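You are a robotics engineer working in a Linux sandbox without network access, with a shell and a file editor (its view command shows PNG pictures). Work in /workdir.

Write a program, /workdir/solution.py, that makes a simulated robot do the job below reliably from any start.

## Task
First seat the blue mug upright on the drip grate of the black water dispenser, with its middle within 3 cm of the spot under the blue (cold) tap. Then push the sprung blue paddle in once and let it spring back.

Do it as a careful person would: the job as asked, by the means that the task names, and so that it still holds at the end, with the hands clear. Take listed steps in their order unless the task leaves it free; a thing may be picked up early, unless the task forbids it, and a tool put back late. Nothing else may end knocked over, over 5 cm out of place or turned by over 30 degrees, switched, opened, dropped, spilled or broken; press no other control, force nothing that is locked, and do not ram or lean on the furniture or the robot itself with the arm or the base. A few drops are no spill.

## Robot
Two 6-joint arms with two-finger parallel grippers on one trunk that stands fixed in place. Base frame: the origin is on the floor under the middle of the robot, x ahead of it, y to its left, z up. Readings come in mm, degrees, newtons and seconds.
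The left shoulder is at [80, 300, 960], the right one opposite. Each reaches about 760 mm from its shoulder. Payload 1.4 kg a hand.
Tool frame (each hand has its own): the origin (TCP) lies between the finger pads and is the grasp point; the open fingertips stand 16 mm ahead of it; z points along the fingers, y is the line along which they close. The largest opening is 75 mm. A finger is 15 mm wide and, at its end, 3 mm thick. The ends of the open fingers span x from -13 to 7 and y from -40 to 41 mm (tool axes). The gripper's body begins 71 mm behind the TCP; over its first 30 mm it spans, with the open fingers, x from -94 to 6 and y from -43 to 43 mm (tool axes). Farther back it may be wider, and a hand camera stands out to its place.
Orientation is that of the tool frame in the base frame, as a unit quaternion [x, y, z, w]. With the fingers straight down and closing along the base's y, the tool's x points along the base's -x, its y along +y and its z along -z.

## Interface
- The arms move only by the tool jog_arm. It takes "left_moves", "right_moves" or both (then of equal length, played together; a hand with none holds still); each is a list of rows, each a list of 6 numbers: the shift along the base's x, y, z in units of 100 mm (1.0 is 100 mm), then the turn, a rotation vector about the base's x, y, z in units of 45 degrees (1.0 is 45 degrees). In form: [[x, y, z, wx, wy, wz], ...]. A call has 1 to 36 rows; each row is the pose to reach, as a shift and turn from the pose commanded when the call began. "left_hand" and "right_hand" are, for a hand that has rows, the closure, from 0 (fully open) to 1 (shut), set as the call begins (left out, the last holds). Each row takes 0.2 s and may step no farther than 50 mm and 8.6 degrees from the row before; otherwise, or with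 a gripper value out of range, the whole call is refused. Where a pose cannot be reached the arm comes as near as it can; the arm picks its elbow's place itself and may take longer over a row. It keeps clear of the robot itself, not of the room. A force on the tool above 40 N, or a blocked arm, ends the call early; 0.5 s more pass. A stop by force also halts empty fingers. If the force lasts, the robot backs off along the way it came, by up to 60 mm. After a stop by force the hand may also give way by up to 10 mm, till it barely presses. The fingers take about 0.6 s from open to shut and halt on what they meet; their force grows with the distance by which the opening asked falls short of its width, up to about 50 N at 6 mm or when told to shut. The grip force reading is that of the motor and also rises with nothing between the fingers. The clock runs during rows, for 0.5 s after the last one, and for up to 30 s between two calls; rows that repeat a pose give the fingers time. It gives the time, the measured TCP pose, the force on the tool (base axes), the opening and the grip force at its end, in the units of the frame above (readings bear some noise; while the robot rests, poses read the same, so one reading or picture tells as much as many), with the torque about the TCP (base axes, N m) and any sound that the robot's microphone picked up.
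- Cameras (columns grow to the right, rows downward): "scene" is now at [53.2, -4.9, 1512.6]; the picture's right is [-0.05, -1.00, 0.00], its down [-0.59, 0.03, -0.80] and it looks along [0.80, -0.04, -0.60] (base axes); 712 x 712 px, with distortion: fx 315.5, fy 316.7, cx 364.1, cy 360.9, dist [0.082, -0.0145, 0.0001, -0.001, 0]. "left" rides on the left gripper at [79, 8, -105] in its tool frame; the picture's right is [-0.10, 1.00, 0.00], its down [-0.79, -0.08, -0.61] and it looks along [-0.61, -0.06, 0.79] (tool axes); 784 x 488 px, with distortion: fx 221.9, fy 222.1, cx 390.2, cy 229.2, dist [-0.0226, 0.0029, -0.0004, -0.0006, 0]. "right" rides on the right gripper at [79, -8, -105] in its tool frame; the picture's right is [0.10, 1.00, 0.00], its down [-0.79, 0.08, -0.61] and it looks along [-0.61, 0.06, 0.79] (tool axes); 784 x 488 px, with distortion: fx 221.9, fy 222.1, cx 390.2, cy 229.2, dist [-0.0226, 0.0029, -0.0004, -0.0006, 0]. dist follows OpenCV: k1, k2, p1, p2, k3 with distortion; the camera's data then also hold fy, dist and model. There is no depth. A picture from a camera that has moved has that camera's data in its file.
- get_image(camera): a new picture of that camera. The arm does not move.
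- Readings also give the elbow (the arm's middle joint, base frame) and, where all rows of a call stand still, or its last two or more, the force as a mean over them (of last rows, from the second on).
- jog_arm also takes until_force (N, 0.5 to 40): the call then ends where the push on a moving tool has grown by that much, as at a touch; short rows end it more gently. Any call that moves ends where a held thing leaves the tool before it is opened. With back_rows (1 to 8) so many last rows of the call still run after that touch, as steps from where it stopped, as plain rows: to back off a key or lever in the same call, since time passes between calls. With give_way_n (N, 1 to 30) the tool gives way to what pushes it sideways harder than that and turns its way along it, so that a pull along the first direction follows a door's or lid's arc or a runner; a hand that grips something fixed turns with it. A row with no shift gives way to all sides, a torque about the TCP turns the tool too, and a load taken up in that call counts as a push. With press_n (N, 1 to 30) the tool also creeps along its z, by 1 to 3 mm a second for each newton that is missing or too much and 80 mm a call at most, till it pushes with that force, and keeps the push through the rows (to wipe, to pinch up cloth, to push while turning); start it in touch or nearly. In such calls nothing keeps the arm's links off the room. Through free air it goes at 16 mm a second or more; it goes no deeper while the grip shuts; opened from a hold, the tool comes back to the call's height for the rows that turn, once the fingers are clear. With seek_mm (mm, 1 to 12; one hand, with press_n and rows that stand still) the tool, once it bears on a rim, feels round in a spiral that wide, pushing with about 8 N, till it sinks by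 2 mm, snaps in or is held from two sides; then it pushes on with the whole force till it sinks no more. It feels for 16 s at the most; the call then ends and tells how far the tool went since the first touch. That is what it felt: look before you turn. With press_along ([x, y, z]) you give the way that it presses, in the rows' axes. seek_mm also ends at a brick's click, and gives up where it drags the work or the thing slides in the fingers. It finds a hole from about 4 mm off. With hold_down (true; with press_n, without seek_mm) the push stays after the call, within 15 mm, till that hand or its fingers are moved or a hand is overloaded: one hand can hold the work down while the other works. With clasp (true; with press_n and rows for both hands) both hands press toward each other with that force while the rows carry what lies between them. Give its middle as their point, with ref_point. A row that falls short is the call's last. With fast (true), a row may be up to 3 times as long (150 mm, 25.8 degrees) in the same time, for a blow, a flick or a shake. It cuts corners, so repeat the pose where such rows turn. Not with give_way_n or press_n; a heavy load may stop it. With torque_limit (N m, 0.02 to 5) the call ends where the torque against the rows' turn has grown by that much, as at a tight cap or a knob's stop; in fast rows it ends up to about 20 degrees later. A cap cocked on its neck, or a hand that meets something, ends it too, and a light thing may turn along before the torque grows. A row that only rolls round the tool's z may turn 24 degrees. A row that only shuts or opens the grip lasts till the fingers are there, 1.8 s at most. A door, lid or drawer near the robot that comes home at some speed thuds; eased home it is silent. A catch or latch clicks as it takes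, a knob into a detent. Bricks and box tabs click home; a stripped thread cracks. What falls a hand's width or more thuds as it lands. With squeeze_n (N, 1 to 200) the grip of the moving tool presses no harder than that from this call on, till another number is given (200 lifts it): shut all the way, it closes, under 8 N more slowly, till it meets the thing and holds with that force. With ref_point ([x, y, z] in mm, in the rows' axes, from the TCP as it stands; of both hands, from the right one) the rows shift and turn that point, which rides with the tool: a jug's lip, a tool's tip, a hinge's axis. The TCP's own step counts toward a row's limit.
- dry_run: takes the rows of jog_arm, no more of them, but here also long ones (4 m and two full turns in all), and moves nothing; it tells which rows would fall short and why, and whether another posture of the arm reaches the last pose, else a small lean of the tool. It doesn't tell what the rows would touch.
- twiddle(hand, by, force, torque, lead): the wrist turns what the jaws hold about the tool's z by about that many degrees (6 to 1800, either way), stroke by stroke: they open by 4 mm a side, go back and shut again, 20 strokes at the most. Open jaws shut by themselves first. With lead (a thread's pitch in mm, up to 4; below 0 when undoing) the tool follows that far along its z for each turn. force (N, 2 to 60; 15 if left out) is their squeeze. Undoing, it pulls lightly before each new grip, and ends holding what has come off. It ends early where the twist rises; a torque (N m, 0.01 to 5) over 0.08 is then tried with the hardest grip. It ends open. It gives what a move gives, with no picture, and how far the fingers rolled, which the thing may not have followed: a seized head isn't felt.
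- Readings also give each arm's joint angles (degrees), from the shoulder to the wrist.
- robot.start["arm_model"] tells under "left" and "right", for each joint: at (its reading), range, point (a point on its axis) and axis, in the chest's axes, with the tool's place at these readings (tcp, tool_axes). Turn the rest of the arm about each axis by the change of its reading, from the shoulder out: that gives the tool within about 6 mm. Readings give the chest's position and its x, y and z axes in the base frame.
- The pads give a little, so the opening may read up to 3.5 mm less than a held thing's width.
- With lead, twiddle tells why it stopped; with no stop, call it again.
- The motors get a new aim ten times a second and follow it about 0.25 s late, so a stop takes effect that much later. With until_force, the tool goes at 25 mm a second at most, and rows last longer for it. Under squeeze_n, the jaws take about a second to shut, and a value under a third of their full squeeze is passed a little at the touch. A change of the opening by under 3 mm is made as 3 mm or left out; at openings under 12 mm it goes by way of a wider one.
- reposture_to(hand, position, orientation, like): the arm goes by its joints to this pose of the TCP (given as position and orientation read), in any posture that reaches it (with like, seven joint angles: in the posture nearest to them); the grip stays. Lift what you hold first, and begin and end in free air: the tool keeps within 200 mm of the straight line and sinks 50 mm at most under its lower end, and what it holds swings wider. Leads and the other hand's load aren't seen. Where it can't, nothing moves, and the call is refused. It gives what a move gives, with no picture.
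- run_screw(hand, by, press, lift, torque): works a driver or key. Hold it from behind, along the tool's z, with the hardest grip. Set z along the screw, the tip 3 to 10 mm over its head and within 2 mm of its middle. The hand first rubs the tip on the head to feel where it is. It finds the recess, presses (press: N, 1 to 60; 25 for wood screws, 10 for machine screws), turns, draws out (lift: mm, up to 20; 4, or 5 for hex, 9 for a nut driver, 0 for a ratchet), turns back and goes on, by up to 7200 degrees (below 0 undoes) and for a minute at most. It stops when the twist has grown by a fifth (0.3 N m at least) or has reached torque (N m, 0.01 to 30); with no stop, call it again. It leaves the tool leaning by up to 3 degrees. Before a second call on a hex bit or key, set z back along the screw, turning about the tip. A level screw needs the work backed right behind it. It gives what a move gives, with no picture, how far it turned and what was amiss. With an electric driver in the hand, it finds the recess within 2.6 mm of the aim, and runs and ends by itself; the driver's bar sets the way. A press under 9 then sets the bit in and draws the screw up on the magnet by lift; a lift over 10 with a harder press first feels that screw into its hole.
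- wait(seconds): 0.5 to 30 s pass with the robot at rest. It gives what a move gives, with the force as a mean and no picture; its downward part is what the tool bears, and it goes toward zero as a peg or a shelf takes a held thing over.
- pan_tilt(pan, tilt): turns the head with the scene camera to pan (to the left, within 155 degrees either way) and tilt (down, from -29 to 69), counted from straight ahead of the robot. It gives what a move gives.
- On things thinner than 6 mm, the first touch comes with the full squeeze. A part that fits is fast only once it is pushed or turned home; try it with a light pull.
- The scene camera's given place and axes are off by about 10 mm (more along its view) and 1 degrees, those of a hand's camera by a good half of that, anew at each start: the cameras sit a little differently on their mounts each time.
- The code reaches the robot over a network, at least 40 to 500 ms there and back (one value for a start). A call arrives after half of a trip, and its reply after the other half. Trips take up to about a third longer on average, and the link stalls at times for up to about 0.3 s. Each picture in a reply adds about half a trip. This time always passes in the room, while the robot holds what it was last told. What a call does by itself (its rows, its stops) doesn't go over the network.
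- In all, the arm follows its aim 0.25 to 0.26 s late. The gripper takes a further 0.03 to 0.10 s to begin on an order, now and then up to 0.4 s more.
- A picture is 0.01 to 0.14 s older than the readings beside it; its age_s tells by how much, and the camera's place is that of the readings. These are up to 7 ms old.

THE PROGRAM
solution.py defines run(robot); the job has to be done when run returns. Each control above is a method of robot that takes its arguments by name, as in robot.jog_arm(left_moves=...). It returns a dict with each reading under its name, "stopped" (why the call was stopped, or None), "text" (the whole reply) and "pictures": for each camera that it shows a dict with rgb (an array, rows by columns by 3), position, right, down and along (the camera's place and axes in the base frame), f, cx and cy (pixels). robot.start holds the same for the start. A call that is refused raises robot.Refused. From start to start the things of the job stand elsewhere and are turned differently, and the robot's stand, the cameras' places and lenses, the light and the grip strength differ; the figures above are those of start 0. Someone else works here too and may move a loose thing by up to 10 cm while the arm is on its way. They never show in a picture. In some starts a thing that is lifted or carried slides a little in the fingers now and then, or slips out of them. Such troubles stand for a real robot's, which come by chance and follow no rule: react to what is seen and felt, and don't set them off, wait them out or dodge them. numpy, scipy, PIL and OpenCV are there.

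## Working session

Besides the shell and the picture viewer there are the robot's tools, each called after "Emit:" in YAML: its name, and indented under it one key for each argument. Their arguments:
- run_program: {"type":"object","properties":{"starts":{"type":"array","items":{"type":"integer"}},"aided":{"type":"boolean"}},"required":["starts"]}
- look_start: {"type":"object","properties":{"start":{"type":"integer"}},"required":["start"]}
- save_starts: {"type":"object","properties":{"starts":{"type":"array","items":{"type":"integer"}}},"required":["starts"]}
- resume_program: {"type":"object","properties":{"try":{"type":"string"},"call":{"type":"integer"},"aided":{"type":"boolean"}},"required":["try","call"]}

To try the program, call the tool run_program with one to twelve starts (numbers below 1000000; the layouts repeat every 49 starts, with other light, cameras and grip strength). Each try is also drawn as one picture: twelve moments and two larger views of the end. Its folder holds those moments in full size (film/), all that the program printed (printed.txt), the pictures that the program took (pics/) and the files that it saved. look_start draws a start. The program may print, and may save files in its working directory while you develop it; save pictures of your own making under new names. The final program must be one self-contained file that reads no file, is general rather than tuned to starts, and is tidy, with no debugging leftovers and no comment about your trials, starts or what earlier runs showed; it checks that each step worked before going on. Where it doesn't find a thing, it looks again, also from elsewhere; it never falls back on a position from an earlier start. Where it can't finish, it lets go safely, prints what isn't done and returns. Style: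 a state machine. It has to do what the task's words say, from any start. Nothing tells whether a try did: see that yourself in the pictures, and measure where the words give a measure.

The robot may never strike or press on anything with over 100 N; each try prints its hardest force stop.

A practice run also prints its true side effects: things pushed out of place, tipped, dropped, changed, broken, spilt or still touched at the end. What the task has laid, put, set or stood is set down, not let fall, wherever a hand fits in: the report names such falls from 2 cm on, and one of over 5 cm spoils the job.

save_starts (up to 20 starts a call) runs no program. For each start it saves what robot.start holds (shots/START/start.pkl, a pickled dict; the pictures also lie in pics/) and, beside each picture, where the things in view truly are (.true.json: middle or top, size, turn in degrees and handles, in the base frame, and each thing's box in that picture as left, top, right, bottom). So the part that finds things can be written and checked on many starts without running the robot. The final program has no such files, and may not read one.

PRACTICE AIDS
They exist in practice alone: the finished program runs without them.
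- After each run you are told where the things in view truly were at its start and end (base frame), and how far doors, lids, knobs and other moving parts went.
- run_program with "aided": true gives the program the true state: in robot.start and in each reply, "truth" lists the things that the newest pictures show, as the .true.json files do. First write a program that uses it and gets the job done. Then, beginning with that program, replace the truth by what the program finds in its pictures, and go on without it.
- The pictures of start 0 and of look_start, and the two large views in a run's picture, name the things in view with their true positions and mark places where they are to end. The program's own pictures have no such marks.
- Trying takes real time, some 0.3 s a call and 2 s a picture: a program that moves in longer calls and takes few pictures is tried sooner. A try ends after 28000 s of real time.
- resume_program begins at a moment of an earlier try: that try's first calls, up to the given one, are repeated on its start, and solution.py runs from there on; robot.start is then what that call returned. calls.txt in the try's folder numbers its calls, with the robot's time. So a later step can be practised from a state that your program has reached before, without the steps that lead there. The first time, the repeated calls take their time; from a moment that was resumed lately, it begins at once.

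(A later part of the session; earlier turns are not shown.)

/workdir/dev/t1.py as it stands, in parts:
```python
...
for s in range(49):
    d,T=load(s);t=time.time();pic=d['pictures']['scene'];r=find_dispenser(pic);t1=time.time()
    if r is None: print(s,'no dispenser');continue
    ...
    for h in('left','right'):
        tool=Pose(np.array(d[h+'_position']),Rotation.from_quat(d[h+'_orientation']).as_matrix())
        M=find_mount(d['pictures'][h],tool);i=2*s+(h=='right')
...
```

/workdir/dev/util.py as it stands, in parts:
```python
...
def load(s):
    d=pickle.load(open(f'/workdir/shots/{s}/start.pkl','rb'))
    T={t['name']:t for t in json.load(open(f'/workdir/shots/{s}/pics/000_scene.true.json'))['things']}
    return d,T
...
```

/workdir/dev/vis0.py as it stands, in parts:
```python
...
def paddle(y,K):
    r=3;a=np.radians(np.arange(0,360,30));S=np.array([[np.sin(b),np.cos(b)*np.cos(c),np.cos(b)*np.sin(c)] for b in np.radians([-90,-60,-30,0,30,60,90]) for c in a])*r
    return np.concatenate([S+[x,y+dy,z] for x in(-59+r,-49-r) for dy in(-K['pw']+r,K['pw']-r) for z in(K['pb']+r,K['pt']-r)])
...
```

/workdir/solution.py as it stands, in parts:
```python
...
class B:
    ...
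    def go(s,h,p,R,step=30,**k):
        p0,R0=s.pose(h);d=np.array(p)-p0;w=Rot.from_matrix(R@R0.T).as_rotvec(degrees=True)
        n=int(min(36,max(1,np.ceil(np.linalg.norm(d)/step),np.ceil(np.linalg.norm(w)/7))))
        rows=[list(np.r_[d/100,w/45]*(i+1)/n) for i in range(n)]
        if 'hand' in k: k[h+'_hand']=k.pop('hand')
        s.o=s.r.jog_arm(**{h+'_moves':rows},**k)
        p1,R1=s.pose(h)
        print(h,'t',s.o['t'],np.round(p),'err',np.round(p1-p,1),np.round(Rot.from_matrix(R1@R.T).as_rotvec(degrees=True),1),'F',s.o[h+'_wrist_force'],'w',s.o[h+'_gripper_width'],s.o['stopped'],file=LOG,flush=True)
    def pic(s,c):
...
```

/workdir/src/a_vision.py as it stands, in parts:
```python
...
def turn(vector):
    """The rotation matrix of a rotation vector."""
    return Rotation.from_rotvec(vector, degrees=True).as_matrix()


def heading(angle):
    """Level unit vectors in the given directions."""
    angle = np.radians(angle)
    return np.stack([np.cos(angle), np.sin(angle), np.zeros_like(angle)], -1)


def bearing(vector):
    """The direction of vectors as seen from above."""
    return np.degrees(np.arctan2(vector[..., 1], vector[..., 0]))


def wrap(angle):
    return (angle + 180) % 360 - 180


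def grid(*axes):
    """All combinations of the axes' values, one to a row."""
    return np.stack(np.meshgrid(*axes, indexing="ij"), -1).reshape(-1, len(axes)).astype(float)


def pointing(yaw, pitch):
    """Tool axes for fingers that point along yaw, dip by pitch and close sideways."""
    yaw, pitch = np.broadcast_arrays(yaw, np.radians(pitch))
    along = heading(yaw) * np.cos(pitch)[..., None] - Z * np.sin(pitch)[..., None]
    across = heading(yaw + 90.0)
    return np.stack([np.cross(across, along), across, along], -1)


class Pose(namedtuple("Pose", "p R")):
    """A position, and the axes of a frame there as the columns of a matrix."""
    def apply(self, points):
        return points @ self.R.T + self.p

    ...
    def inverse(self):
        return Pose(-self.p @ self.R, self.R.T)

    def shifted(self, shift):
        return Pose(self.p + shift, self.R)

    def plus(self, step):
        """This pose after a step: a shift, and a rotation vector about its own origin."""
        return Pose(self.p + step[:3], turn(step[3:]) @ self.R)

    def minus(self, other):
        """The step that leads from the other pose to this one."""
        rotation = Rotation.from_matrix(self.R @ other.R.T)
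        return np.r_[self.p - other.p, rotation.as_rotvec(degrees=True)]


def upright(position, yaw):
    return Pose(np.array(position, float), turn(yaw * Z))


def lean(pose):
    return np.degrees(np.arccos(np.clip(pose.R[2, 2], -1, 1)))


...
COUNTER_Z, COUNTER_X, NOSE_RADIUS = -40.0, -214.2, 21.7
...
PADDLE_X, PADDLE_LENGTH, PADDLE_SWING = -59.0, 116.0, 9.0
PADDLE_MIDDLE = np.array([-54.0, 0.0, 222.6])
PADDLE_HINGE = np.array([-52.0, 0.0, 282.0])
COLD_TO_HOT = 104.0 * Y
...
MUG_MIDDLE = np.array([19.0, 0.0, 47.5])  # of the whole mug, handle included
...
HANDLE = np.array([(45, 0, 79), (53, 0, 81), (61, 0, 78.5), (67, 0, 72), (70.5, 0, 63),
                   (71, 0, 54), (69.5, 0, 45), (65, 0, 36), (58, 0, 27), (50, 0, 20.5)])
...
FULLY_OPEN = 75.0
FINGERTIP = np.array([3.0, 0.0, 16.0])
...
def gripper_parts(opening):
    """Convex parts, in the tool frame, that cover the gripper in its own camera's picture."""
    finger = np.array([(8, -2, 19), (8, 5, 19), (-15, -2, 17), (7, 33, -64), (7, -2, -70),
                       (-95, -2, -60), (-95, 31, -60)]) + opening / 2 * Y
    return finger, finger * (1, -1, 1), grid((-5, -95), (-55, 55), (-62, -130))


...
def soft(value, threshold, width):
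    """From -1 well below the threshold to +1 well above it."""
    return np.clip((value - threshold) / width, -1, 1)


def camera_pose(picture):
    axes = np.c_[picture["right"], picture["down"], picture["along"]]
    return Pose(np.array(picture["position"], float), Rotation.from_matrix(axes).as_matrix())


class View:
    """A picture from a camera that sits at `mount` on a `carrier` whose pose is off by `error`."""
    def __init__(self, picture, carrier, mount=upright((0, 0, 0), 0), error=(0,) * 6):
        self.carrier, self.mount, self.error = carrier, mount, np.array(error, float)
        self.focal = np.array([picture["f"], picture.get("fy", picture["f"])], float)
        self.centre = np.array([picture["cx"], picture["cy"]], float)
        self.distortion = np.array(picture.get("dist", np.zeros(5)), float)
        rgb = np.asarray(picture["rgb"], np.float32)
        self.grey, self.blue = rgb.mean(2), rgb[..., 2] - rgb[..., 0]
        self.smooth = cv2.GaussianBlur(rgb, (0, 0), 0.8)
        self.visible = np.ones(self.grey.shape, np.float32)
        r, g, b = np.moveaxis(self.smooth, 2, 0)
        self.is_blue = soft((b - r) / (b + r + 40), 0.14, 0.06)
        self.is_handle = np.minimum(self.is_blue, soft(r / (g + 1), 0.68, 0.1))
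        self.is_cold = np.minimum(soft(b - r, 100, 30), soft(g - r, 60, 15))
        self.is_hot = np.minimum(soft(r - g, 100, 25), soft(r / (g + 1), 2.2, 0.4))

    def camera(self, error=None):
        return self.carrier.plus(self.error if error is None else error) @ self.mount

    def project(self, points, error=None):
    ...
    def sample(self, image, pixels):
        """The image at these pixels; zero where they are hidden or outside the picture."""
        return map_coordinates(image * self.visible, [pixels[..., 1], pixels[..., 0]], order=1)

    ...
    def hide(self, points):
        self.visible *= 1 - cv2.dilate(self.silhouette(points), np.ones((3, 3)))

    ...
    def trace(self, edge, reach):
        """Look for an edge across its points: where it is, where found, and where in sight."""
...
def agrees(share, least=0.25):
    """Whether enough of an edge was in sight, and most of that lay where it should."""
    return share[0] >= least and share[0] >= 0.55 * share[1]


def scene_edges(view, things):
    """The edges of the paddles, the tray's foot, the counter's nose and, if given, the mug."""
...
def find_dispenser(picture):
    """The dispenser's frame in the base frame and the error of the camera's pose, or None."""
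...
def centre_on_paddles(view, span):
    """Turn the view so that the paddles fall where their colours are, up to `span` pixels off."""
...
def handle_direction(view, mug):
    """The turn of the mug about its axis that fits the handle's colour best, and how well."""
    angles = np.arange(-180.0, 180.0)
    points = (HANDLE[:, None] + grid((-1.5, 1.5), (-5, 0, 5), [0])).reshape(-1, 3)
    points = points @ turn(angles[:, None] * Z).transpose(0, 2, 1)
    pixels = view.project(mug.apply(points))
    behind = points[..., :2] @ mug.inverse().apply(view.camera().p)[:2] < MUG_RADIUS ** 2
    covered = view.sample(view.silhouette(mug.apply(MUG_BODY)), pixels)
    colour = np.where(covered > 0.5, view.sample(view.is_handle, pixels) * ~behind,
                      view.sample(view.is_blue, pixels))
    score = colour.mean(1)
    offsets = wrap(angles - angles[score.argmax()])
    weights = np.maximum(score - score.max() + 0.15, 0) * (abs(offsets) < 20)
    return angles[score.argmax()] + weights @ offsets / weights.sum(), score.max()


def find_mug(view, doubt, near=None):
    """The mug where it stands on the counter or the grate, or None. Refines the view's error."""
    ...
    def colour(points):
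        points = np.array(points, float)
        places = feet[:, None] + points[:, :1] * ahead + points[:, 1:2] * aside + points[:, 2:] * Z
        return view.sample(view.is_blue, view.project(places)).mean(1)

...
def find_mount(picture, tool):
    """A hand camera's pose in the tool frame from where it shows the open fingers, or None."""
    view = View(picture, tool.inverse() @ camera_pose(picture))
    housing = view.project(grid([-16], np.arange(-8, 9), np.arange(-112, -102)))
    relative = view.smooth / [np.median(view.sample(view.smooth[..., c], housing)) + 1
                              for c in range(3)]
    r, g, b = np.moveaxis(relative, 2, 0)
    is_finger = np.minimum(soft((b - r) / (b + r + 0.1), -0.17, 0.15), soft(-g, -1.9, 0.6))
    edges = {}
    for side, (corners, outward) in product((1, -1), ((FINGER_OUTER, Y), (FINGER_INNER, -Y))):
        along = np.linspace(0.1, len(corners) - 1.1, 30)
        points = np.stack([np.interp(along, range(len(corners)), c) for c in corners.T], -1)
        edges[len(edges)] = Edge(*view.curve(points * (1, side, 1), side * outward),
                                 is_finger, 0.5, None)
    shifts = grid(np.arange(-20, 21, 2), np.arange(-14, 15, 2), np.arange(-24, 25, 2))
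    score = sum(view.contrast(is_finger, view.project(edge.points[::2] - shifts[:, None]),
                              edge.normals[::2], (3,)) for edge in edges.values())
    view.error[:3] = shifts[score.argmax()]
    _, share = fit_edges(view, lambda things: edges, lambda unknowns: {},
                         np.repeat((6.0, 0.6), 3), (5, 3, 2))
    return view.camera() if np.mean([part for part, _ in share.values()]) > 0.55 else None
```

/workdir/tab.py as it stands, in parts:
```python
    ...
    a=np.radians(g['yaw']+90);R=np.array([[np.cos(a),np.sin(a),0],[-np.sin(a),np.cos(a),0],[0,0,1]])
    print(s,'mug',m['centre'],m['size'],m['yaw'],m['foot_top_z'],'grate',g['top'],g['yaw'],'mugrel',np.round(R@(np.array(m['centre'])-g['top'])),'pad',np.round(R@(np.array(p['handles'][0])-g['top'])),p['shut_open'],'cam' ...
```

View /workdir/pics/z.png

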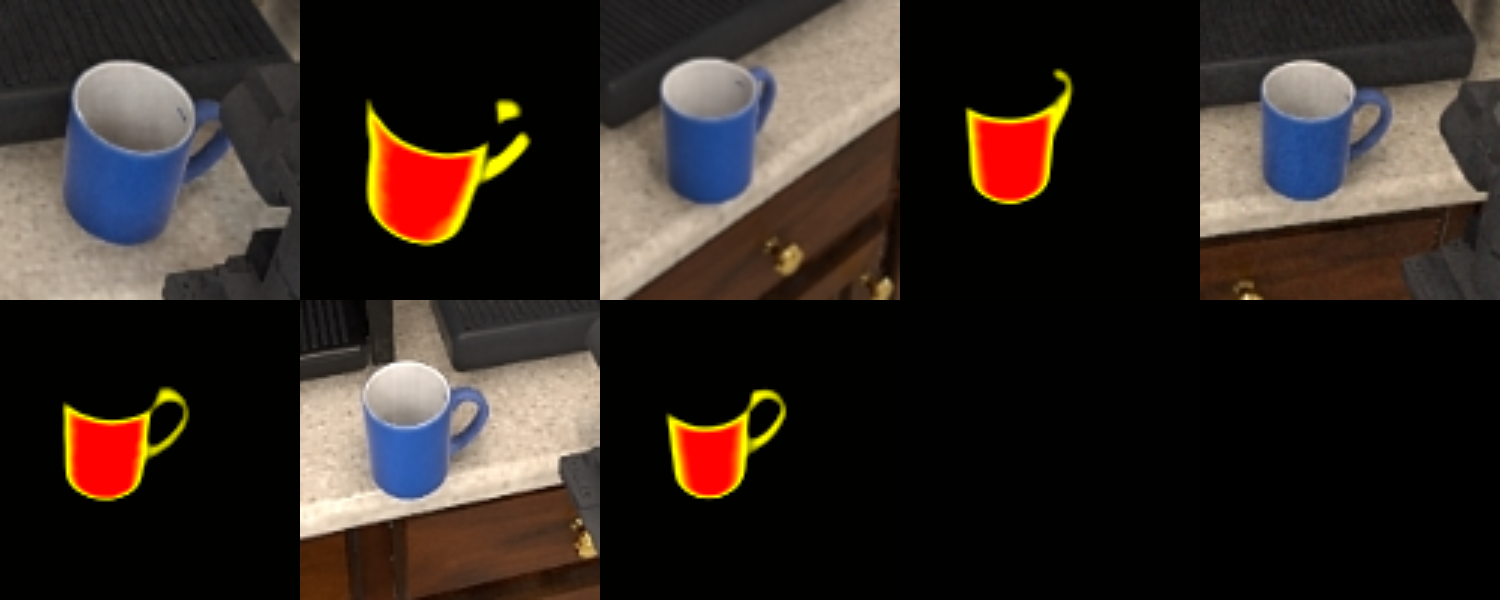

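```bash
cd /workdir/src; python3 - <<'E'
s=open('a_vision.py').read()
s=s.replace("np.arange(-112, -102)","np.arange(-96, -88)")
s=s.replace("""        self.is_blue = soft((b - r) / (b + r + 40), 0.14, 0.06)
""","""        tint = (b - r) / (b + r + 40)
        cast = np.median(np.r_[tint[abs(tint) < 0.12], 0])
        self.is_blue = soft(tint - cast, 0.13, 0.05)
""")
s=s.replace("""                      view.sample(view.is_blue, pixels))
    score = colour.mean(1)""","""                      view.sample(0.25 + 0.75 * view.is_blue, pixels))
    score = colour.mean(1)""")
open('a_vision.py','w').write(s)
E
cat > b_arm.py <<'E'


# -------------------------------------------------------------------------------------- arms

UPPER_ARM, FOREARM, WRIST_LINK, SHOULDER_OFFSET = 264.0, 252.0, 74.0, 20.0
WRIST = np.array([-44.0, 0.0, -167.0])  # where the last two joint axes meet, in the tool frame

# Boxes (low corner, high corner) that the hands keep out of.
FAR = 5000
OBSTACLES = np.array([
    ((COUNTER_X, -FAR, -FAR), (FAR, FAR, COUNTER_Z)),  # counter
    ((-55, -FAR, -FAR), (FAR, FAR, 0)),                # drip tray
    ((-52, -FAR, -FAR), (FAR, -69, FAR)),              # right wall of the bay
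    ((-52, 173, -FAR), (FAR, FAR, FAR)),               # left wall of the bay
    ((-60, -25, 162), (FAR, 130, FAR)),                # paddles
    ((-60, -FAR, 290), (FAR, FAR, FAR)),               # head of the dispenser
    ((-82, -FAR, -FAR), (FAR, -150, 10)),              # tray of the coffee machine
    ((-100, -FAR, 240), (FAR, -150, FAR)),             # head of the coffee machine
    ((-72, 275, -FAR), (FAR, FAR, FAR)),               # stacks of lids and cups
    ((-110, 400, -FAR), (FAR, FAR, FAR)),              # rack
], float)


def clearance(poses, opening):
    """The room between the hand and the fixtures, for one pose or for arrays of them."""
    half = opening / 2
    balls = np.array([(0, half + 1, 10, 7), (5, half + 27, -58, 2), (-92, half + 27, -60, 2),
                      (-80, 46, -73, 2), (0, 46, -73, 2), (82, 8, -109, 18), (*WRIST, 55)])
    balls = np.r_[balls, balls * (1, -1, 1, 1)]
    centres = (poses.p[..., None, :] + balls[:, :3] @ np.swapaxes(poses.R, -1, -2))[..., None, :]
    gaps = np.maximum(OBSTACLES[:, 0] - centres, centres - OBSTACLES[:, 1])
    distances = np.linalg.norm(np.maximum(gaps, 0), axis=-1) + np.minimum(gaps.max(-1), 0)
    return (distances.min(-1) - balls[:, 3]).min(-1)


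class Interrupted(Exception):
    """A move ended before its last row."""


class Link:
    """The robot and its latest readings."""

    def __init__(self, robot):
        self.robot, self.readings = robot, dict(robot.start)

    def call(self, control, **arguments):
        reply = getattr(self.robot, control)(**arguments)
        self.readings.update(reply)
        return reply

    def picture(self, camera):
        return self.robot.get_image(camera=camera)["pictures"][camera]

    def tool(self, side):
        return Pose(np.array(self.readings[side + "_position"], float),
                    Rotation.from_quat(self.readings[side + "_orientation"]).as_matrix())


class Arm:
    """One arm, moved by true poses of its tool in the dispenser's frame.

    `error` leads from the pose read to the true one and comes from the hand's camera. `lead` is
    how far the command lies beyond the pose wanted, against friction and the sag under a load.
    """

    def __init__(self, link, side, frame):
        self.link, self.side, self.frame = link, side, frame
        start = link.robot.start
        trunk = Pose(np.array(start["chest position"], float), np.array(start["chest axes"]).T)
        column, shoulder = trunk.apply(np.array(start["arm_model"][side]["point"][:2]))
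        self.root = frame.inverse().apply(np.r_[column[:2], shoulder[2]])
        self.outward = np.sign(column[1])
        self.mount = link.tool(side).inverse() @ camera_pose(start["pictures"][side])
        self.calibrated = self.located = self.parked = False
        self.error, self.lead, self.command = np.zeros(6), np.zeros(6), self.read()
        self.calibrate(start["pictures"][side])

    def read(self):
        return self.frame.inverse() @ self.link.tool(self.side)

    def pose(self):
        return self.read().plus(self.error)

    def opening(self):
        return self.link.readings[self.side + "_gripper_width"]

    def force(self):
        return np.array(self.link.readings[self.side + "_wrist_force"]) @ self.frame.R

    def reach(self, poses):
        """How far poses lie within the arm's workspace, for one pose or for arrays of them."""
        wrist = poses.p - self.error[:3] + poses.R @ WRIST - self.root
        radial, along = heading(bearing(wrist)), poses.R[..., 2]
        radius, forward = np.hypot(wrist[..., 0], wrist[..., 1]), np.sum(along * radial, -1)
        dip = np.arctan2(-along[..., 2], forward)
        out = radius - WRIST_LINK * np.cos(dip) - SHOULDER_OFFSET
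        up = wrist[..., 2] + WRIST_LINK * np.sin(dip)
        span = np.hypot(out, up)
        cosine = (span ** 2 + FOREARM ** 2 - UPPER_ARM ** 2) / (2 * span * FOREARM)
        bend = np.degrees(dip + np.arctan2(up, out) - np.arccos(np.clip(cosine, -1, 1)))
        swivel = np.degrees(np.arccos(np.clip(np.hypot(forward, along[..., 2]), 0, 1)))
        return np.min([UPPER_ARM + FOREARM - span, span - 130, radius - 70,
                       2 * (95 - bend), 2 * (bend + 70), 2 * (78 - swivel)], 0)

    def calibrate(self, picture):
        if not self.calibrated and self.opening() > FULLY_OPEN - 1:
            mount = find_mount(picture, self.link.tool(self.side))
            if mount:
                self.mount, self.calibrated = mount, True

    def view(self):
        picture = self.link.picture(self.side)
        self.calibrate(picture)
        view = View(picture, self.read(), self.mount, self.error)
        for part in gripper_parts(self.opening()):
            view.hide(self.pose().apply(part))
        return view

    def play(self, commands, opening=None):
        """Send commanded poses as rows."""
        self.parked = False
        for first in range(0, len(commands), 36):
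            batch = commands[first:first + 36]
            steps = np.array([command.minus(self.command) for command in batch])
            rows = np.c_[steps[:, :3] @ self.frame.R.T / 100, steps[:, 3:] @ self.frame.R.T / 45]
            arguments = {self.side + "_moves": rows.tolist()}
            if opening is not None:
                arguments[self.side + "_hand"] = 1 - opening / FULLY_OPEN
            stopped = self.link.call("jog_arm", **arguments)["stopped"]
            self.command = self.read().plus(self.lead) if stopped else batch[-1]
            if stopped:
                raise Interrupted(f"{self.side} arm: {stopped}")

    def follow(self, poses, stride, lead=None, opening=None):
        """Go through the poses at `stride` mm a row, with a new lead and opening if given."""
        if lead is not None:
            self.lead = np.zeros(6) + lead
        commands = [self.command]
        for pose in poses:
            last = commands[-1]
            step = pose.plus(-self.error).plus(self.lead).minus(last)
            rows = int(max(np.linalg.norm(step[:3]) / stride, np.linalg.norm(step[3:]) / 7)) + 1
            commands += [last.plus(step * row / rows) for row in range(1, rows + 1)]
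        self.play(commands[1:], opening)

    def settle(self, pose, tolerance=2.0, tries=3):
        """Take up what the soft joints lag behind the pose."""
        for _ in range(tries):
            miss = pose.minus(self.pose())
            if np.linalg.norm(miss[:3]) < tolerance and np.linalg.norm(miss[3:]) < tolerance / 2:
                break
            self.follow([pose], 12, self.lead + 0.9 * np.clip(miss, -12, 12))

    def grip(self, opening):
        self.play([self.command] * 3, opening)

    def relax(self):
        """Forget the lead of a hand that is empty and in free air."""
        if np.linalg.norm(self.command.minus(self.read())[:3]) > 12:
            self.command = self.read()
        self.lead = np.zeros(6)

    def aloft(self, pose):
        """The nearest pose from which the hand passes above the mug and before the machines."""
        pose = Pose(np.array([min(pose.p[0], -200), pose.p[1], max(pose.p[2], 115)]), pose.R)
        for _ in range(10):
            if self.reach(pose) < 15 and np.linalg.norm(pose.p - self.root) > 450:
                pose = pose.shifted(10 * heading(bearing(self.root - pose.p)))
        return pose

    def travel(self, pose, opening=None):
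        """Take the empty hand from one free pose to another."""
        self.relax()
        self.follow([self.aloft(self.pose()), self.aloft(pose), pose], 35, opening=opening)

    def back_off(self, distance):
        """Draw the fingers straight back, level, from what they were at."""
        pose = self.pose()
        self.follow([pose.shifted(-distance * heading(bearing(pose.R[:, 2])))], 15, 0)

    def park(self):
        """Rest the hand near its shoulder, out of the other's way and of the head's sight."""
        if self.parked:
            return
        for swing in (30, 15, 0, -15, -30):
            yaw = self.outward * swing - bearing(self.frame.R[:, 0])
            pose = Pose(np.r_[self.root[:2], 115] + 260 * heading(yaw), pointing(yaw, 70))
            if pose.p[0] < COUNTER_X - 20:
                break
        self.travel(pose, FULLY_OPEN)
        self.parked = True


# ---------------------------------------------------------------------------------- planning

PINCH = Pose(np.array([61.0, 0.0, 58.0]), pointing(180.0, 13.0))  # the tool in the mug's frame
HANDLE_WIDTHS = (7.0, 19.0)  # openings at which the fingers hold the handle
LOOSE = 36.0                 # an opening that frees the handle and fits before the bay
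BAR = HANDLE[5]              # where the handle stands out farthest
TURN_CENTRE = 24.0           # pushed at the bar, a mug turns about a point so far beyond its axis
TOLERANCE = 30.0             # of the mug's middle from the spot under the tap
PUSH_POINT = np.array([PADDLE_X, 0.0, 184.0])

Sweep = namedtuple("Sweep", "arm angle inward slants pitch")


def merit(arm, poses, opening):
    """How comfortably the arm takes poses; below zero it can't."""
    return np.minimum(arm.reach(poses) - 2, clearance(poses, opening) - 4)


def pinch_opening(mug):
    return FULLY_OPEN if clearance(mug @ PINCH, FULLY_OPEN) > 8 else LOOSE


def pinch_merit(arm, mug):
    return merit(arm, mug @ PINCH, LOOSE)


def plan_seat(arm):
    """The merit and the pose of the best place on the grate for a mug that this arm holds."""
    def rate(mug):
        off = max(np.hypot(*mug.p[:2]), np.hypot(*mug.apply(MUG_MIDDLE)[:2]))
        hand = mug @ PINCH
        return min(merit(arm, hand, LOOSE), merit(arm, hand.shifted(20 * Z), LOOSE),
                   1.3 * (TOLERANCE - 3 - off)) - 0.1 * off

    seats = [upright((x, y, 0), 180 + yaw)
             for x, y, yaw in grid(range(-6, 12, 2), range(-9, 13, 3), range(-35, 36, 5))]
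    best = max(seats, key=rate)
    return rate(best), best


def plan_handover(giver, takers):
    """A place on the counter that the arm holding the mug and one of the takers both reach."""
    places = [upright((-145, y, COUNTER_Z), 180 + yaw)
              for y, yaw in grid(range(-400, 301, 20), range(-30, 31, 10))]
    return max(places, key=lambda mug: min(giver.reach((mug @ PINCH).shifted(25 * Z)),
                                           max(taker.reach(mug @ PINCH) for taker in takers)))


def sweep_path(sweep, mug):
    """The tool poses that push the handle round by the sweep's angle, and the mug after them.

    The bar follows a spiral that closes by `inward` per unit of arc, while the slant of the
    fingers against the handle's plane changes from the first of `slants` to the second.
    """
    sense, part = np.sign(sweep.angle), np.linspace(0, 1, 13)
    yaws = bearing(mug.R[:, 0]) + sweep.angle * part
    radius, outward = BAR[0] + TURN_CENTRE, heading(yaws)
    drift = sweep.inward * radius * sense * np.cross(Z, outward - outward[0])
    centres = mug.p - TURN_CENTRE * outward[0] + drift
    axes = pointing(yaws + 180 + sense * np.interp(part, (0, 1), sweep.slants), sweep.pitch)
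    tool = centres + radius * outward + (BAR[2] + 2) * Z + axes @ (0, 8 * sense, 6)
    tool[0] += 14 * sense * axes[0, :, 1]
    return Pose(tool, axes), upright(centres[-1] + TURN_CENTRE * outward[-1], yaws[-1])


def plan_sweep(arms, takers, mug):
    """The sweep after which one of the takers best pinches the handle, or None if none helps."""
    away = wrap(180 - bearing(mug.R[:, 0]))
    best_score, best = -np.inf, None
    for arm, rest, inward, first, last, pitch in product(
            arms, (-100, -70, -45, -30, -15, 0, 15, 30, 45, 70, 100), (0.12, 0.25, 0.45),
            (35, 45, 55, 65, 75), (5, 20, 35), (14, 22, 30)):
        angle = away - rest
        if not 20 <= abs(angle) <= 125 or abs(rest) > max(abs(away) - 15, 15):
            continue
        sweep = Sweep(arm, angle, inward, (first, last), pitch)
        path, after = sweep_path(sweep, mug)
        ease = merit(arm, path, 0).min()
        if ease < 0:
            continue
        taker = max(min(pinch_merit(other, after), 25) + 4 * (other is arm) for other in takers)
        score = (2 * min(ease, 14) + taker - 0.25 * abs(rest) - 0.3 * abs(first - 40)
                 - 0.1 * abs(last - 20) - 0.25 * abs(after.p[0] + 140))
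        if score > best_score:
            best_score, best = score, sweep
    return best


def plan_push(arm):
    """The merit and the pose of the best way for this arm to touch the cold paddle."""
    def rate(pose):
        slant = np.linalg.norm(pose.R[:, 2] - pointing(0.0, -8.0)[:, 2])
        return min(arm.reach(pose.shifted(30 * X)), 25) - 20 * slant

    touches = [Pose(PUSH_POINT - axes @ FINGERTIP, axes)
               for axes in pointing(*grid(range(-30, 31, 5), (-14, -8, 0, 8)).T)]
    best = max(touches, key=rate)
    return rate(best) - 0.3 * abs(bearing(PUSH_POINT - arm.root)), best
E
cat > c_job.py <<'E'


# ----------------------------------------------------------------------------- state machine

SAG_MM, SAG_DEGREES = 30.0, 4.5  # first guess of how far the mug's weight pulls the hand down
HAND_DOUBT = (5.0, 2.0)          # how much a hand's error changes from one posture to the next


class GiveUp(Exception):
    """The job can't be finished."""


class Job:
    """Each state is a method that does one step, checks it, and returns the next state."""

    VISITS = 14  # how often a state may be entered

    def __init__(self, robot):
        self.link = Link(robot)
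        self.frame = self.head_error = None
        self.arms, self.arm = [], None
        self.mug = self.sweep = self.target = None
        self.held = None  # the mug's pose in the tool frame while it is held
        self.seated = self.touched = self.pushed = False

    def run(self):
        state, visits = self.survey, Counter()
        try:
            while state:
                visits[state] += 1
                if visits[state] > self.VISITS:
                    raise GiveUp(f"no progress at the step '{state.__name__}'")
                try:
                    state = state()
                except Interrupted as stop:
                    print(f"Move interrupted ({stop}).")
                    state = self.recover
            print("Done: the mug stands under the cold tap, and the paddle was pushed once.")
        except (GiveUp, self.link.robot.Refused) as reason:
            self.stand_down()
            left = [text for text, done in (("seating the mug", self.seated),
                                            ("pushing the paddle", self.pushed)) if not done]
            print(f"Not done: {' and '.join(left) or 'the last check'} ({reason}).")

    # States

    def survey(self):
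        """Find the dispenser, turning the head if need be, and draw both hands in."""
        for picture in self.head_pictures():
            found = find_dispenser(picture)
            if found:
                self.frame, self.head_error = found
                self.arms = [Arm(self.link, side, self.frame) for side in ("left", "right")]
                for self.arm in self.arms:
                    self.arm.park()
                return self.search
        raise GiveUp("the dispenser is not in sight")

    def search(self):
        """Find the mug with the head's camera or, failing that, with the hands' cameras."""
        self.arm.park()
        for picture in self.head_pictures():
            view = View(picture, self.frame.inverse() @ camera_pose(picture), error=self.head_error)
            centre_on_paddles(view, 16)
            match_scene(view, (5, 1), (6, 3, 2))
            self.mug = find_mug(view, (1, 0.1))
            if self.mug:
                return self.decide
        for arm in self.arms:
            self.take(arm)
            view = self.locate(arm)
            self.mug = find_mug(view, HAND_DOUBT)
            if self.mug:
                return self.decide
        self.seated = False
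        raise GiveUp("no upright mug is in sight")

    def decide(self):
        """Choose what the mug needs next, and the arm for it."""
        self.seated = self.in_place(self.mug)
        if self.seated:
            return self.finish if self.touched else self.push
        seats = {arm: plan_seat(arm)[0] for arm in self.arms}
        seaters = [arm for arm in self.arms if seats[arm] >= min(5, max(seats.values()) - 2)]
        for takers in (seaters, self.arms):
            ease = {arm: min(pinch_merit(arm, self.mug), 12) for arm in takers}
            able = [arm for arm in takers if ease[arm] > 0 or self.mug.p[2] > COUNTER_Z / 2]
            if able:
                self.take(max(able, key=lambda a: ease[a] + seats[a] + 4 * (a is self.arm)))
                return self.grasp
            self.sweep = plan_sweep(self.arms, takers, self.mug)
            if self.sweep:
                after = sweep_path(self.sweep, self.mug)[1]
                if abs(self.sweep.angle) > 45 or max(pinch_merit(a, after) for a in takers) > 5 \
                        or takers is self.arms:
                    self.take(self.sweep.arm)
                    return self.turn_mug
        raise GiveUp("the mug's handle is out of reach")

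    def turn_mug(self):
        """Push the handle round with the side of the shut fingers."""
        arm = self.arm

        def beside(back):
            path = sweep_path(self.sweep, self.mug)[0]
            return Pose(path.p[0] - back * path.R[0, :, 2], path.R[0])

        arm.travel(beside(65).shifted(15 * Z), FULLY_OPEN)
        if not self.mug_stayed(25):
            return self.look_again
        self.sweep = plan_sweep([arm], self.takers, self.mug)
        if not self.sweep:
            return self.look_again
        arm.follow([beside(40)], 15, opening=0)
        arm.settle(beside(40), 4)
        arm.follow([beside(0)], 10)
        if not self.mug_stayed(12):
            return self.look_again
        arm.settle(beside(0))
        path, self.mug = sweep_path(self.sweep, self.mug)
        poses = [Pose(*pose) for pose in zip(*path)]
        free = poses[-1].shifted(10 * np.sign(self.sweep.angle) * poses[-1].R[:, 1])
        arm.follow(poses[1:] + [poses[-1], free], 8)
        arm.follow([free.shifted(15 * Z - 60 * free.R[:, 2])], 15)
        arm.grip(FULLY_OPEN)
        return self.decide if self.see_mug() else self.search

    def grasp(self):
        """Bring the open fingers round the handle, by sight, and pinch it."""
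        arm, opening = self.arm, pinch_opening(self.mug)
        before = self.mug @ PINCH.plus(np.array([60, 0, 30, 0, -6, 0]))
        if np.linalg.norm(before.p - arm.pose().p) < 70:
            arm.follow([before], 20, 0, opening)
        else:
            arm.travel(before, opening)
        if not self.mug_stayed(25):
            return self.look_again
        arm.follow([self.mug @ PINCH.shifted(35 * X), self.mug @ PINCH.shifted(6 * X)], 12)
        for _ in range(3):
            if not self.mug_stayed(12):
                return self.look_again
            if np.linalg.norm((self.mug @ PINCH).p - arm.pose().p) < 2.5:
                break
            arm.follow([self.mug @ PINCH], 10)
            arm.settle(self.mug @ PINCH, 1.5)
        arm.grip(0)
        if not self.holding():
            arm.grip(LOOSE)
            return self.look_again
        self.held = arm.pose().inverse() @ self.mug
        return self.lift

    def lift(self):
        """Raise the mug just clear of what it stands on, and choose where it goes."""
        arm = self.arm
        raised = self.mug.shifted(14 * Z)
        sag = np.r_[SAG_MM * Z, -SAG_DEGREES * arm.pose().R[:, 1]]
        arm.follow([self.hand_for(raised)], 8, arm.lead + sag)
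        if not (self.bring(raised) and self.check_hold()):
            return self.recover
        if arm in self.seaters():
            self.target = plan_seat(arm)[1]
        else:
            self.target = plan_handover(arm, self.seaters())
        return self.carry

    def carry(self):
        """Carry the mug low along the counter and, if it is to be seated, over the tray's edge."""
        above = self.target.shifted(12 * Z)
        if self.mug.p[2] < COUNTER_Z / 2:
            lane = Pose(np.array([-135, self.mug.p[1], COUNTER_Z + 16]), self.target.R)
            ahead = Pose(np.array([-125, above.p[1], COUNTER_Z + 16]), self.target.R)
            if not (self.bring(lane) and self.bring(ahead)):
                return self.recover
            if self.target.p[2] > COUNTER_Z / 2:
                ahead = Pose(np.r_[-115, above.p[1:]], above.R)
                if not (self.check_hold() and self.bring(ahead) and self.check_hold()
                        and self.bring(ahead)):
                    return self.recover
        if not (self.bring(above, 45) and self.check_hold() and self.bring(above)):
            return self.recover
        return self.set_down

    def set_down(self):
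        """Lower the mug onto its place, let go, and look where it stands."""
        self.put(self.target)
        self.mug = self.target
        return self.look_again

    def look_again(self):
        """Draw the empty hand back from the mug and see where the mug is now."""
        arm = self.arm
        arm.back_off(60)
        pose = arm.pose()
        yaw = bearing(pose.R[:, 2])
        arm.follow([Pose(pose.p - 30 * heading(yaw) + 35 * Z, pointing(yaw, 25))], 25,
                   opening=FULLY_OPEN)
        return self.decide if self.see_mug() else self.search

    def recover(self):
        """After a slip or a stop: set down what is still held, and start over from what is seen."""
        self.let_go()
        return self.look_again if self.mug and self.arm.pose().p[0] > -260 else self.search

    def push(self):
        """Push the cold paddle to its stop with the shut fingertips, and release it."""
        plans = {arm: plan_push(arm) for arm in self.arms}
        self.take(max(self.arms, key=lambda a: plans[a][0] + 5 * (a is self.arm)))
        arm, touch = self.arm, plan_push(self.arm)[1]
        before = touch.shifted(-75 * X)
        arm.travel(before, FULLY_OPEN)
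        if self.see_paddle() is None:
            self.locate(arm)
            return self.push
        near = touch.shifted(-10 * X)
        arm.follow([touch.shifted(-45 * X), near], 12, opening=0)
        arm.settle(near)
        self.see_paddle()
        arm.settle(near)
        self.touched = True
        lever = PADDLE_HINGE[2] - PUSH_POINT[2]
        home = touch.shifted(lever * np.tan(np.radians(PADDLE_SWING)) * X)
        try:
            arm.follow([home], 7, arm.lead + np.r_[3 * X, 0, 0, 0])
            for _ in range(8):
                depth = (arm.pose().apply(FINGERTIP) - PUSH_POINT)[0]
                felt = np.degrees(np.arctan2(depth, lever))
                angle = self.see_paddle(np.clip(felt, 0, PADDLE_SWING), 3)
                angle = felt - 1.5 if angle is None else angle
                self.pushed = angle > PADDLE_SWING - 2
                if angle > PADDLE_SWING - 0.8 or np.linalg.norm(arm.force()) > 34:
                    break
                miss = home.minus(arm.pose())
                miss[0] = 3 + lever * np.radians(PADDLE_SWING - angle)
                arm.follow([home], 7, arm.lead + miss)
        except Interrupted as stop:
            print(f"Push interrupted ({stop}).")
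        arm.follow([near, before], 10, 0)
        arm.grip(FULLY_OPEN)
        angle = self.see_paddle(0, 4)
        if angle is not None and angle > 3:
            raise GiveUp("the paddle did not spring back")
        return self.search

    def finish(self):
        """Take the hands away."""
        self.arm.park()
        if not self.pushed:
            raise GiveUp("the paddle was not seen to go all the way in")
        return None

    # Seeing

    def head_pictures(self):
        """Pictures from the head: first as it stands, then turned to other sides."""
        yield self.link.picture("scene")
        for pan, tilt in ((0, 35), (-25, 38), (25, 38), (-55, 35), (55, 35), (0, 20)):
            self.link.call("pan_tilt", pan=pan, tilt=tilt)
            yield self.link.picture("scene")

    def locate(self, arm):
        """Face the bay with the hand's camera to learn where the hand truly is."""
        middle = PADDLE_MIDDLE + COLD_TO_HOT / 2
        yaw = np.clip(bearing(middle - arm.root), -30, 30)
        for distance, aside, pitch in ((230, 0, 22), (230, 35, 25), (230, -35, 25), (190, 0, 10)):
            place = np.r_[middle[:2], 115] - distance * heading(yaw)
            arm.travel(Pose(place, pointing(yaw + aside, pitch)), FULLY_OPEN)
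            view = arm.view()
            centre_on_paddles(view, 60)
            share = match_scene(view, (20, 3), (14, 10, 7, 5, 3, 2)).share
            if agrees(share["cold"]) and agrees(share["hot"]):
                arm.error, arm.located = view.error, True
                return view
        raise GiveUp(f"the {arm.side} hand's camera does not find the paddles")

    def see_mug(self):
        """Look for the standing mug with the working hand's camera, near where it last was."""
        view = self.arm.view()
        centre_on_paddles(view, 16)
        mug = find_mug(view, HAND_DOUBT, self.mug.p)
        if mug:
            self.mug, self.arm.error = mug, view.error
        return mug is not None

    def mug_stayed(self, distance):
        """Whether the mug is seen about where and how it was."""
        before = self.mug
        if not self.see_mug():
            return False
        step = self.mug.minus(before)
        return np.linalg.norm(step[:3]) < distance and abs(step[5]) < 15

    def check_hold(self):
        """See how the mug sits in the fingers, and whether it can be carried on like that."""
        arm = self.arm
        view = arm.view()
        match = match_scene(view, (3, 1.5), (12, 8, 5, 3, 2), arm.pose() @ self.held,
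                            (6, 6, 6, 5, 5))
        if not agrees(match.share["mug"]):
            return False
        arm.error = view.error
        self.held = arm.pose().inverse() @ match.mug
        return lean(PINCH @ self.held) < 14

    def see_paddle(self, angle=0.0, doubt=0.0):
        """The cold paddle's angle as the working hand's camera shows it, or None."""
        view = self.arm.view()
        if not doubt:
            centre_on_paddles(view, 24)
        match = match_scene(view, HAND_DOUBT, (12, 8, 5, 3, 2), swing=angle, swing_doubt=doubt)
        if not (agrees(match.share["cold"], 0.15) and agrees(match.share["hot"], 0.15)):
            return None
        self.arm.error = view.error
        return match.paddle_angle

    @staticmethod
    def in_place(mug):
        off = max(np.hypot(*mug.p[:2]), np.hypot(*mug.apply(MUG_MIDDLE)[:2]))
        return mug.p[2] > COUNTER_Z / 2 and off < TOLERANCE - 3

    # Handling

    def seaters(self):
        """The arms that are fit to set the mug on the grate."""
        seats = {arm: plan_seat(arm)[0] for arm in self.arms}
        return [arm for arm in self.arms if seats[arm] >= min(5, max(seats.values()) - 2)]

    def take(self, arm):
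        """Make this the working arm, with the other one out of the way."""
        if arm is not self.arm:
            self.arm.park()
            self.arm = arm
        if not arm.located:
            self.locate(arm)

    def holding(self):
        return HANDLE_WIDTHS[0] < self.arm.opening() < HANDLE_WIDTHS[1]

    def hand_for(self, mug):
        """The tool pose that holds the mug like this, or leaning as far as the camera needs room."""
        hand = mug @ self.held.inverse()
        pitch = np.degrees(np.arcsin(-hand.R[2, 2]))
        leaning = mug.plus(np.r_[0, 0, 0, max(0, 9 - pitch) * hand.R[:, 1]])
        return leaning.shifted(0.6 * lean(leaning) * Z) @ self.held.inverse()

    def bring(self, mug, leg=110):
        """Move the held mug to a pose in legs, taking up the sag; whether it got there."""
        arm, start, goal = self.arm, self.arm.pose(), self.hand_for(mug)
        step = goal.minus(start)
        legs = int(np.linalg.norm(step[:3]) / leg) + 1
        for number in range(1, legs + 1):
            pose = start.plus(step * number / legs)
            if np.linalg.norm(step) > 3:
                arm.follow([pose], leg / 5)
                arm.settle(pose, 3, 2)
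            if not self.holding() or np.linalg.norm(pose.p - arm.pose().p) > 10:
                return False
        return True

    def put(self, mug):
        """Lower the held mug until its place bears it, and open the fingers."""
        arm = self.arm
        arm.follow([self.hand_for(mug)], 5)
        arm.follow([self.hand_for(mug).shifted(-4 * Z)], 7, 0)
        arm.follow([arm.pose()], 7)
        self.held = None
        arm.grip(LOOSE)

    def let_go(self):
        """Free the working hand: a mug in it goes onto the nearest level place."""
        arm = self.arm
        if self.held and self.holding():
            mug = arm.pose() @ self.held
            x, y, z = mug.p
            place = upright((x, y, 0) if x > -30 else (np.clip(x, -170, -130), y, COUNTER_Z),
                            bearing(mug.R[:, 0]))
            self.bring(place.shifted(max(z - place.p[2], 8) * Z))
            self.put(place)
            self.mug = place
        elif self.held:
            self.mug, self.held = arm.pose() @ self.held, None
            arm.relax()
            arm.grip(LOOSE)

    def stand_down(self):
        """Let go and take the hand away, as far as the robot allows."""
        if self.arm:
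            try:
                self.let_go()
                if not self.arm.parked:
                    self.arm.back_off(50)
                self.arm.park()
            except (Interrupted, self.link.robot.Refused) as stop:
                print(f"The hand could not be taken away ({stop}).")


def run(robot):
    Job(robot).run()
E
python3 - <<'E'
s=open('/workdir/src/c_job.py').read()
s=s.replace("""        seaters = [arm for arm in self.arms if seats[arm] >= min(5, max(seats.values()) - 2)]
        for takers in (seaters, self.arms):
""","""        for takers in (self.seaters(), self.arms):
            self.takers = takers
""")
open('/workdir/src/c_job.py','w').write(s)
E
cat > d_debug.py <<'E'


# ---- development wrapper
import pickle as _pk, time as _tm
np.set_printoptions(precision=1, suppress=True, linewidth=200)
_L=open('log.txt','w'); _J=[]; _N=[0]
def _log(*a): print(f"[{_J[0].link.readings['t']:.1f}]",*a,file=_L,flush=True)
_T={}
def _truth(o):
    for t in o.get('truth',[]) or []: _T[t['name']]=t
def _tm_():
    if 'mug' not in _T: return ''
    _truth(_J[0].link.readings) if _T.get('last')=='move' else None
    g=_T['cold water drip grate'];F=upright(g['top'],g['yaw']+90);m=_T['mug'];a=wrap(m['yaw']-g['yaw']-90)
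    c=F.inverse().apply(np.array(m['centre']))-19*heading(a)
    return f"| true {c[:2]} z{m['foot_top_z'][0]-g['top'][2]:.0f} a{a:.0f} tilt{m['tilt']} pad{_T['cold water paddle']['now']}"
def _m(m): return 'None' if m is None else f"{m.p} a{bearing(m.R[:,0]):.0f} lean{lean(m):.1f}"
def _wrap(cls,name,after=None,before=None):
    f=getattr(cls,name)
    def g(s,*a,**k):
        if before: before(s,*a,**k)
        r=f(s,*a,**k)
        if after: after(s,r,*a,**k)
        return r
    g.__name__=name;setattr(cls,name,g)
for _n in [n for n in 'survey search decide turn_mug grasp lift carry insert set_down look_again recover aim push release finish nudge'.split() if hasattr(Job,n)]:
    _wrap(Job,_n,before=lambda s,n=_n:_log('STATE',n,s.arm and s.arm.side,(s.sweep[1:] if n=='turn_mug' else _m(s.target) if n=='carry' else ''),_tm_()))
_wrap(Job,'see_mug',lambda s,r:_log(' see',r,_m(s.mug),'e',s.arm.error,_tm_()))
_wrap(Job,'locate',lambda s,r,a:_log(' locate',a.side,a.error,a.calibrated))
_wrap(Job,'check_hold',lambda s,r:_log(' hold',r,_m(s.arm.pose()@s.held),'inhand',(PINCH@s.held).minus(upright((0,0,0),0)),'e',s.arm.error,_tm_()))
_wrap(Job,'see_paddle',lambda s,r,*a:_log(' paddle',r and round(r,1),'tip',s.arm.pose().apply(FINGERTIP)-PUSH_POINT,'F',s.arm.force(),'e',s.arm.error,_tm_()[-8:]))
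def _played(s,r,c,o=None):
    _T['last']='move';p=s.pose()
    _log('   mv',s.side[0],len(c),p.p,f"y{bearing(p.R[:,2]):.0f} p{np.degrees(np.arcsin(-p.R[2,2])):.0f} reach{s.reach(p):.0f} clr{clearance(p,s.opening()):.0f}",'cmd',s.command.minus(s.read())[:3],'F',s.force(),'w',s.opening(),'SHORT' if 'short' in s.link.readings['text'] else '',*[l for l in s.link.readings['text'].split('\n') if 'sound' in l or 'heard' in l],_tm_() if _J[0].held else '')
_wrap(Arm,'play',_played)
def _pic(s,camera):
    o=s.robot.get_image(camera=camera);_truth(o);_T['last']='pic';return o['pictures'][camera]
Link.picture=_pic
_ms=match_scene
def match_scene(view,doubt,reaches,mug=None,*a,**k):
    r=_ms(view,doubt,reaches,mug,*a,**k)
    if _J[0].frame is None: return r
    _N[0]+=1
    im=np.ascontiguousarray((255*(view.smooth/255)**.7).astype(np.uint8)[...,::-1])
    th={'paddle':Pose(PADDLE_HINGE,turn(-r.paddle_angle*Y))}
    if r.mug: th['mug']=r.mug
    for e in scene_edges(view,th).values():
        q,f,s=view.trace(e,3)
        for u,f1,s1 in zip(view.project(e.points),f,s): cv2.circle(im,tuple(int(x) for x in np.round(u)),1,(0,255,0) if f1 else (0,0,255) if s1 else (0,255,255),-1)
    cv2.imwrite(f'dbg{_N[0]:03d}.jpg',im if im.shape[0]>600 else im[::-1,::-1])
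    _log('   fit',_N[0],' '.join(f'{n}{a:.2f}/{b:.2f}' for n,(a,b) in r.share.items()));return r
def run(robot):
    j=Job(robot);_J.append(j);_truth(robot.start);t=_tm.process_time();j.run();_log('END',_m(j.mug),_tm_(),'cpu',round(_tm.process_time()-t))
E
cat > ../mk.sh <<'E'
cd /workdir; cat src/a_vision.py src/b_arm.py src/c_job.py > solution.py; [ "$1" = final ] || cat src/d_debug.py >> solution.py; python3 -m py_compile solution.py
E
cd ../dev; python3 t1.py 2>&1 | tail -20; sh ../mk.sh
```

```text
17 left [ 0.4 -2.6  3.6 -0.6 -0.5 -0.4] [-1.8 -2.7  6.2 -1.1  0.2 -0.2]
19 left [-5.1 -0.8 -5.4  0.3  0.7 -0.6] [-1.   0.1 -9.2 -1.1 -0.3 -0.2]
41 left [-5.8 -6.1  7.6  0.4 -0.5  0.2] [-6.7 -6.5 10.5  0.1 -0.6  0.1]
0.16356229782104492 0.07624101638793945 0.1395735740661621
[-0.   1.1  1.2  0.  -0.  -0.1  1.  -1.2  0.2]
[ 8.6 10.   8.9  0.7  0.5  0.5  0.9  1.   0.7]
[24.  26.3 20.2  1.9  1.3  1.2  3.4  3.2  2. ]
[ 0.5  0.7 -1.1  0.  -0.2  0.1]
[4.6 3.7 7.  0.4 0.4 0.5]
```

Emit:
run_program:
  starts: [47]
  aided: true

```text
start 47: the program ran to its end; ended at 11 s after 14 calls; force stops 0; side effects: none; picture: runs/008_start47/film.png
truly, at the start (base frame, mm): mug middle [506.0, -56.0, 967.0], turned -88.0 degrees; cold water drip grate top [646.0, 24.0, 959.0], turned -88.0 degrees; cold water paddle middle [592.0, 22.0, 1183.0], turned to -0.0 degrees (shut 0.0, open 9.0); cup lid middle [613.0, 357.0, 930.0], turned 100.0 degrees; cup lid middle [613.0, 357.0, 939.0], turned 24.0 degrees; cup lid middle [613.0, 357.0, 948.0], turned 137.0 degrees; cup lid middle [613.0, 357.0, 957.0], turned 83.0 degrees; cup lid middle [613.0, 357.0, 966.0], turned 169.0 degrees; cup lid middle [613.0, 357.0, 975.0], turned -157.0 degrees; cup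 lid middle [613.0, 357.0, 984.0], turned -57.0 degrees; cup lid middle [613.0, 357.0, 993.0], turned -157.0 degrees; cup lid middle [613.0, 357.0, 1001.0], turned -131.0 degrees; cup lid middle [613.0, 357.0, 1010.0], turned 130.0 degrees; cup lid middle [613.0, 357.0, 1019.0], turned -127.0 degrees; cup lid middle [613.0, 357.0, 1028.0], turned 102.0 degrees; cup lid middle [613.0, 357.0, 1037.0], turned 173.0 degrees
truly, at the end (base frame, mm): mug middle [506.0, -56.0, 967.0], turned -88.0 degrees; cold water drip grate top [646.0, 24.0, 959.0], turned -88.0 degrees; cold water paddle middle [592.0, 22.0, 1183.0], turned to -0.0 degrees (shut 0.0, open 9.0); cup lid middle [613.0, 357.0, 1037.0], turned 173.0 degrees; cup lid middle [613.0, 357.0, 1028.0], turned 102.0 degrees; cup lid middle [613.0, 357.0, 1046.0], turned 60.0 degrees; cup lid middle [613.0, 357.0, 1019.0], turned -127.0 degrees; cup lid middle [613.0, 357.0, 1055.0], turned -166.0 degrees; cup lid middle [613.0, 357.0, 1010.0], turned 130.0 degrees; cup lid middle [613.0, 357.0, 1064.0], turned -170.0 degrees; cup lid middle [613.0, 357.0, 1001.0], turned -131.0 degrees; cup lid middle [613.0, 357.0, 993.0], turned -157.0 degrees; cup lid middle [613.0, 357.0, 1073.0], turned -23.0 degrees; cup lid middle [613.0, 357.0, 984.0], turned -57.0 degrees; cup lid middle [613.0, 357.0, 975.0], turned -157.0 degrees; cup lid middle [613.0, 357.0, 966.0], turned 169.0 degrees
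truly, parts that move: cold water paddle turns from 0 (shut) to 9 (open) degrees: -0 at the start, -0 to -0 on the way, -0 at the end
Not done: seating the mug and pushing the paddle (the right hand's camera does not find the paddles).
```

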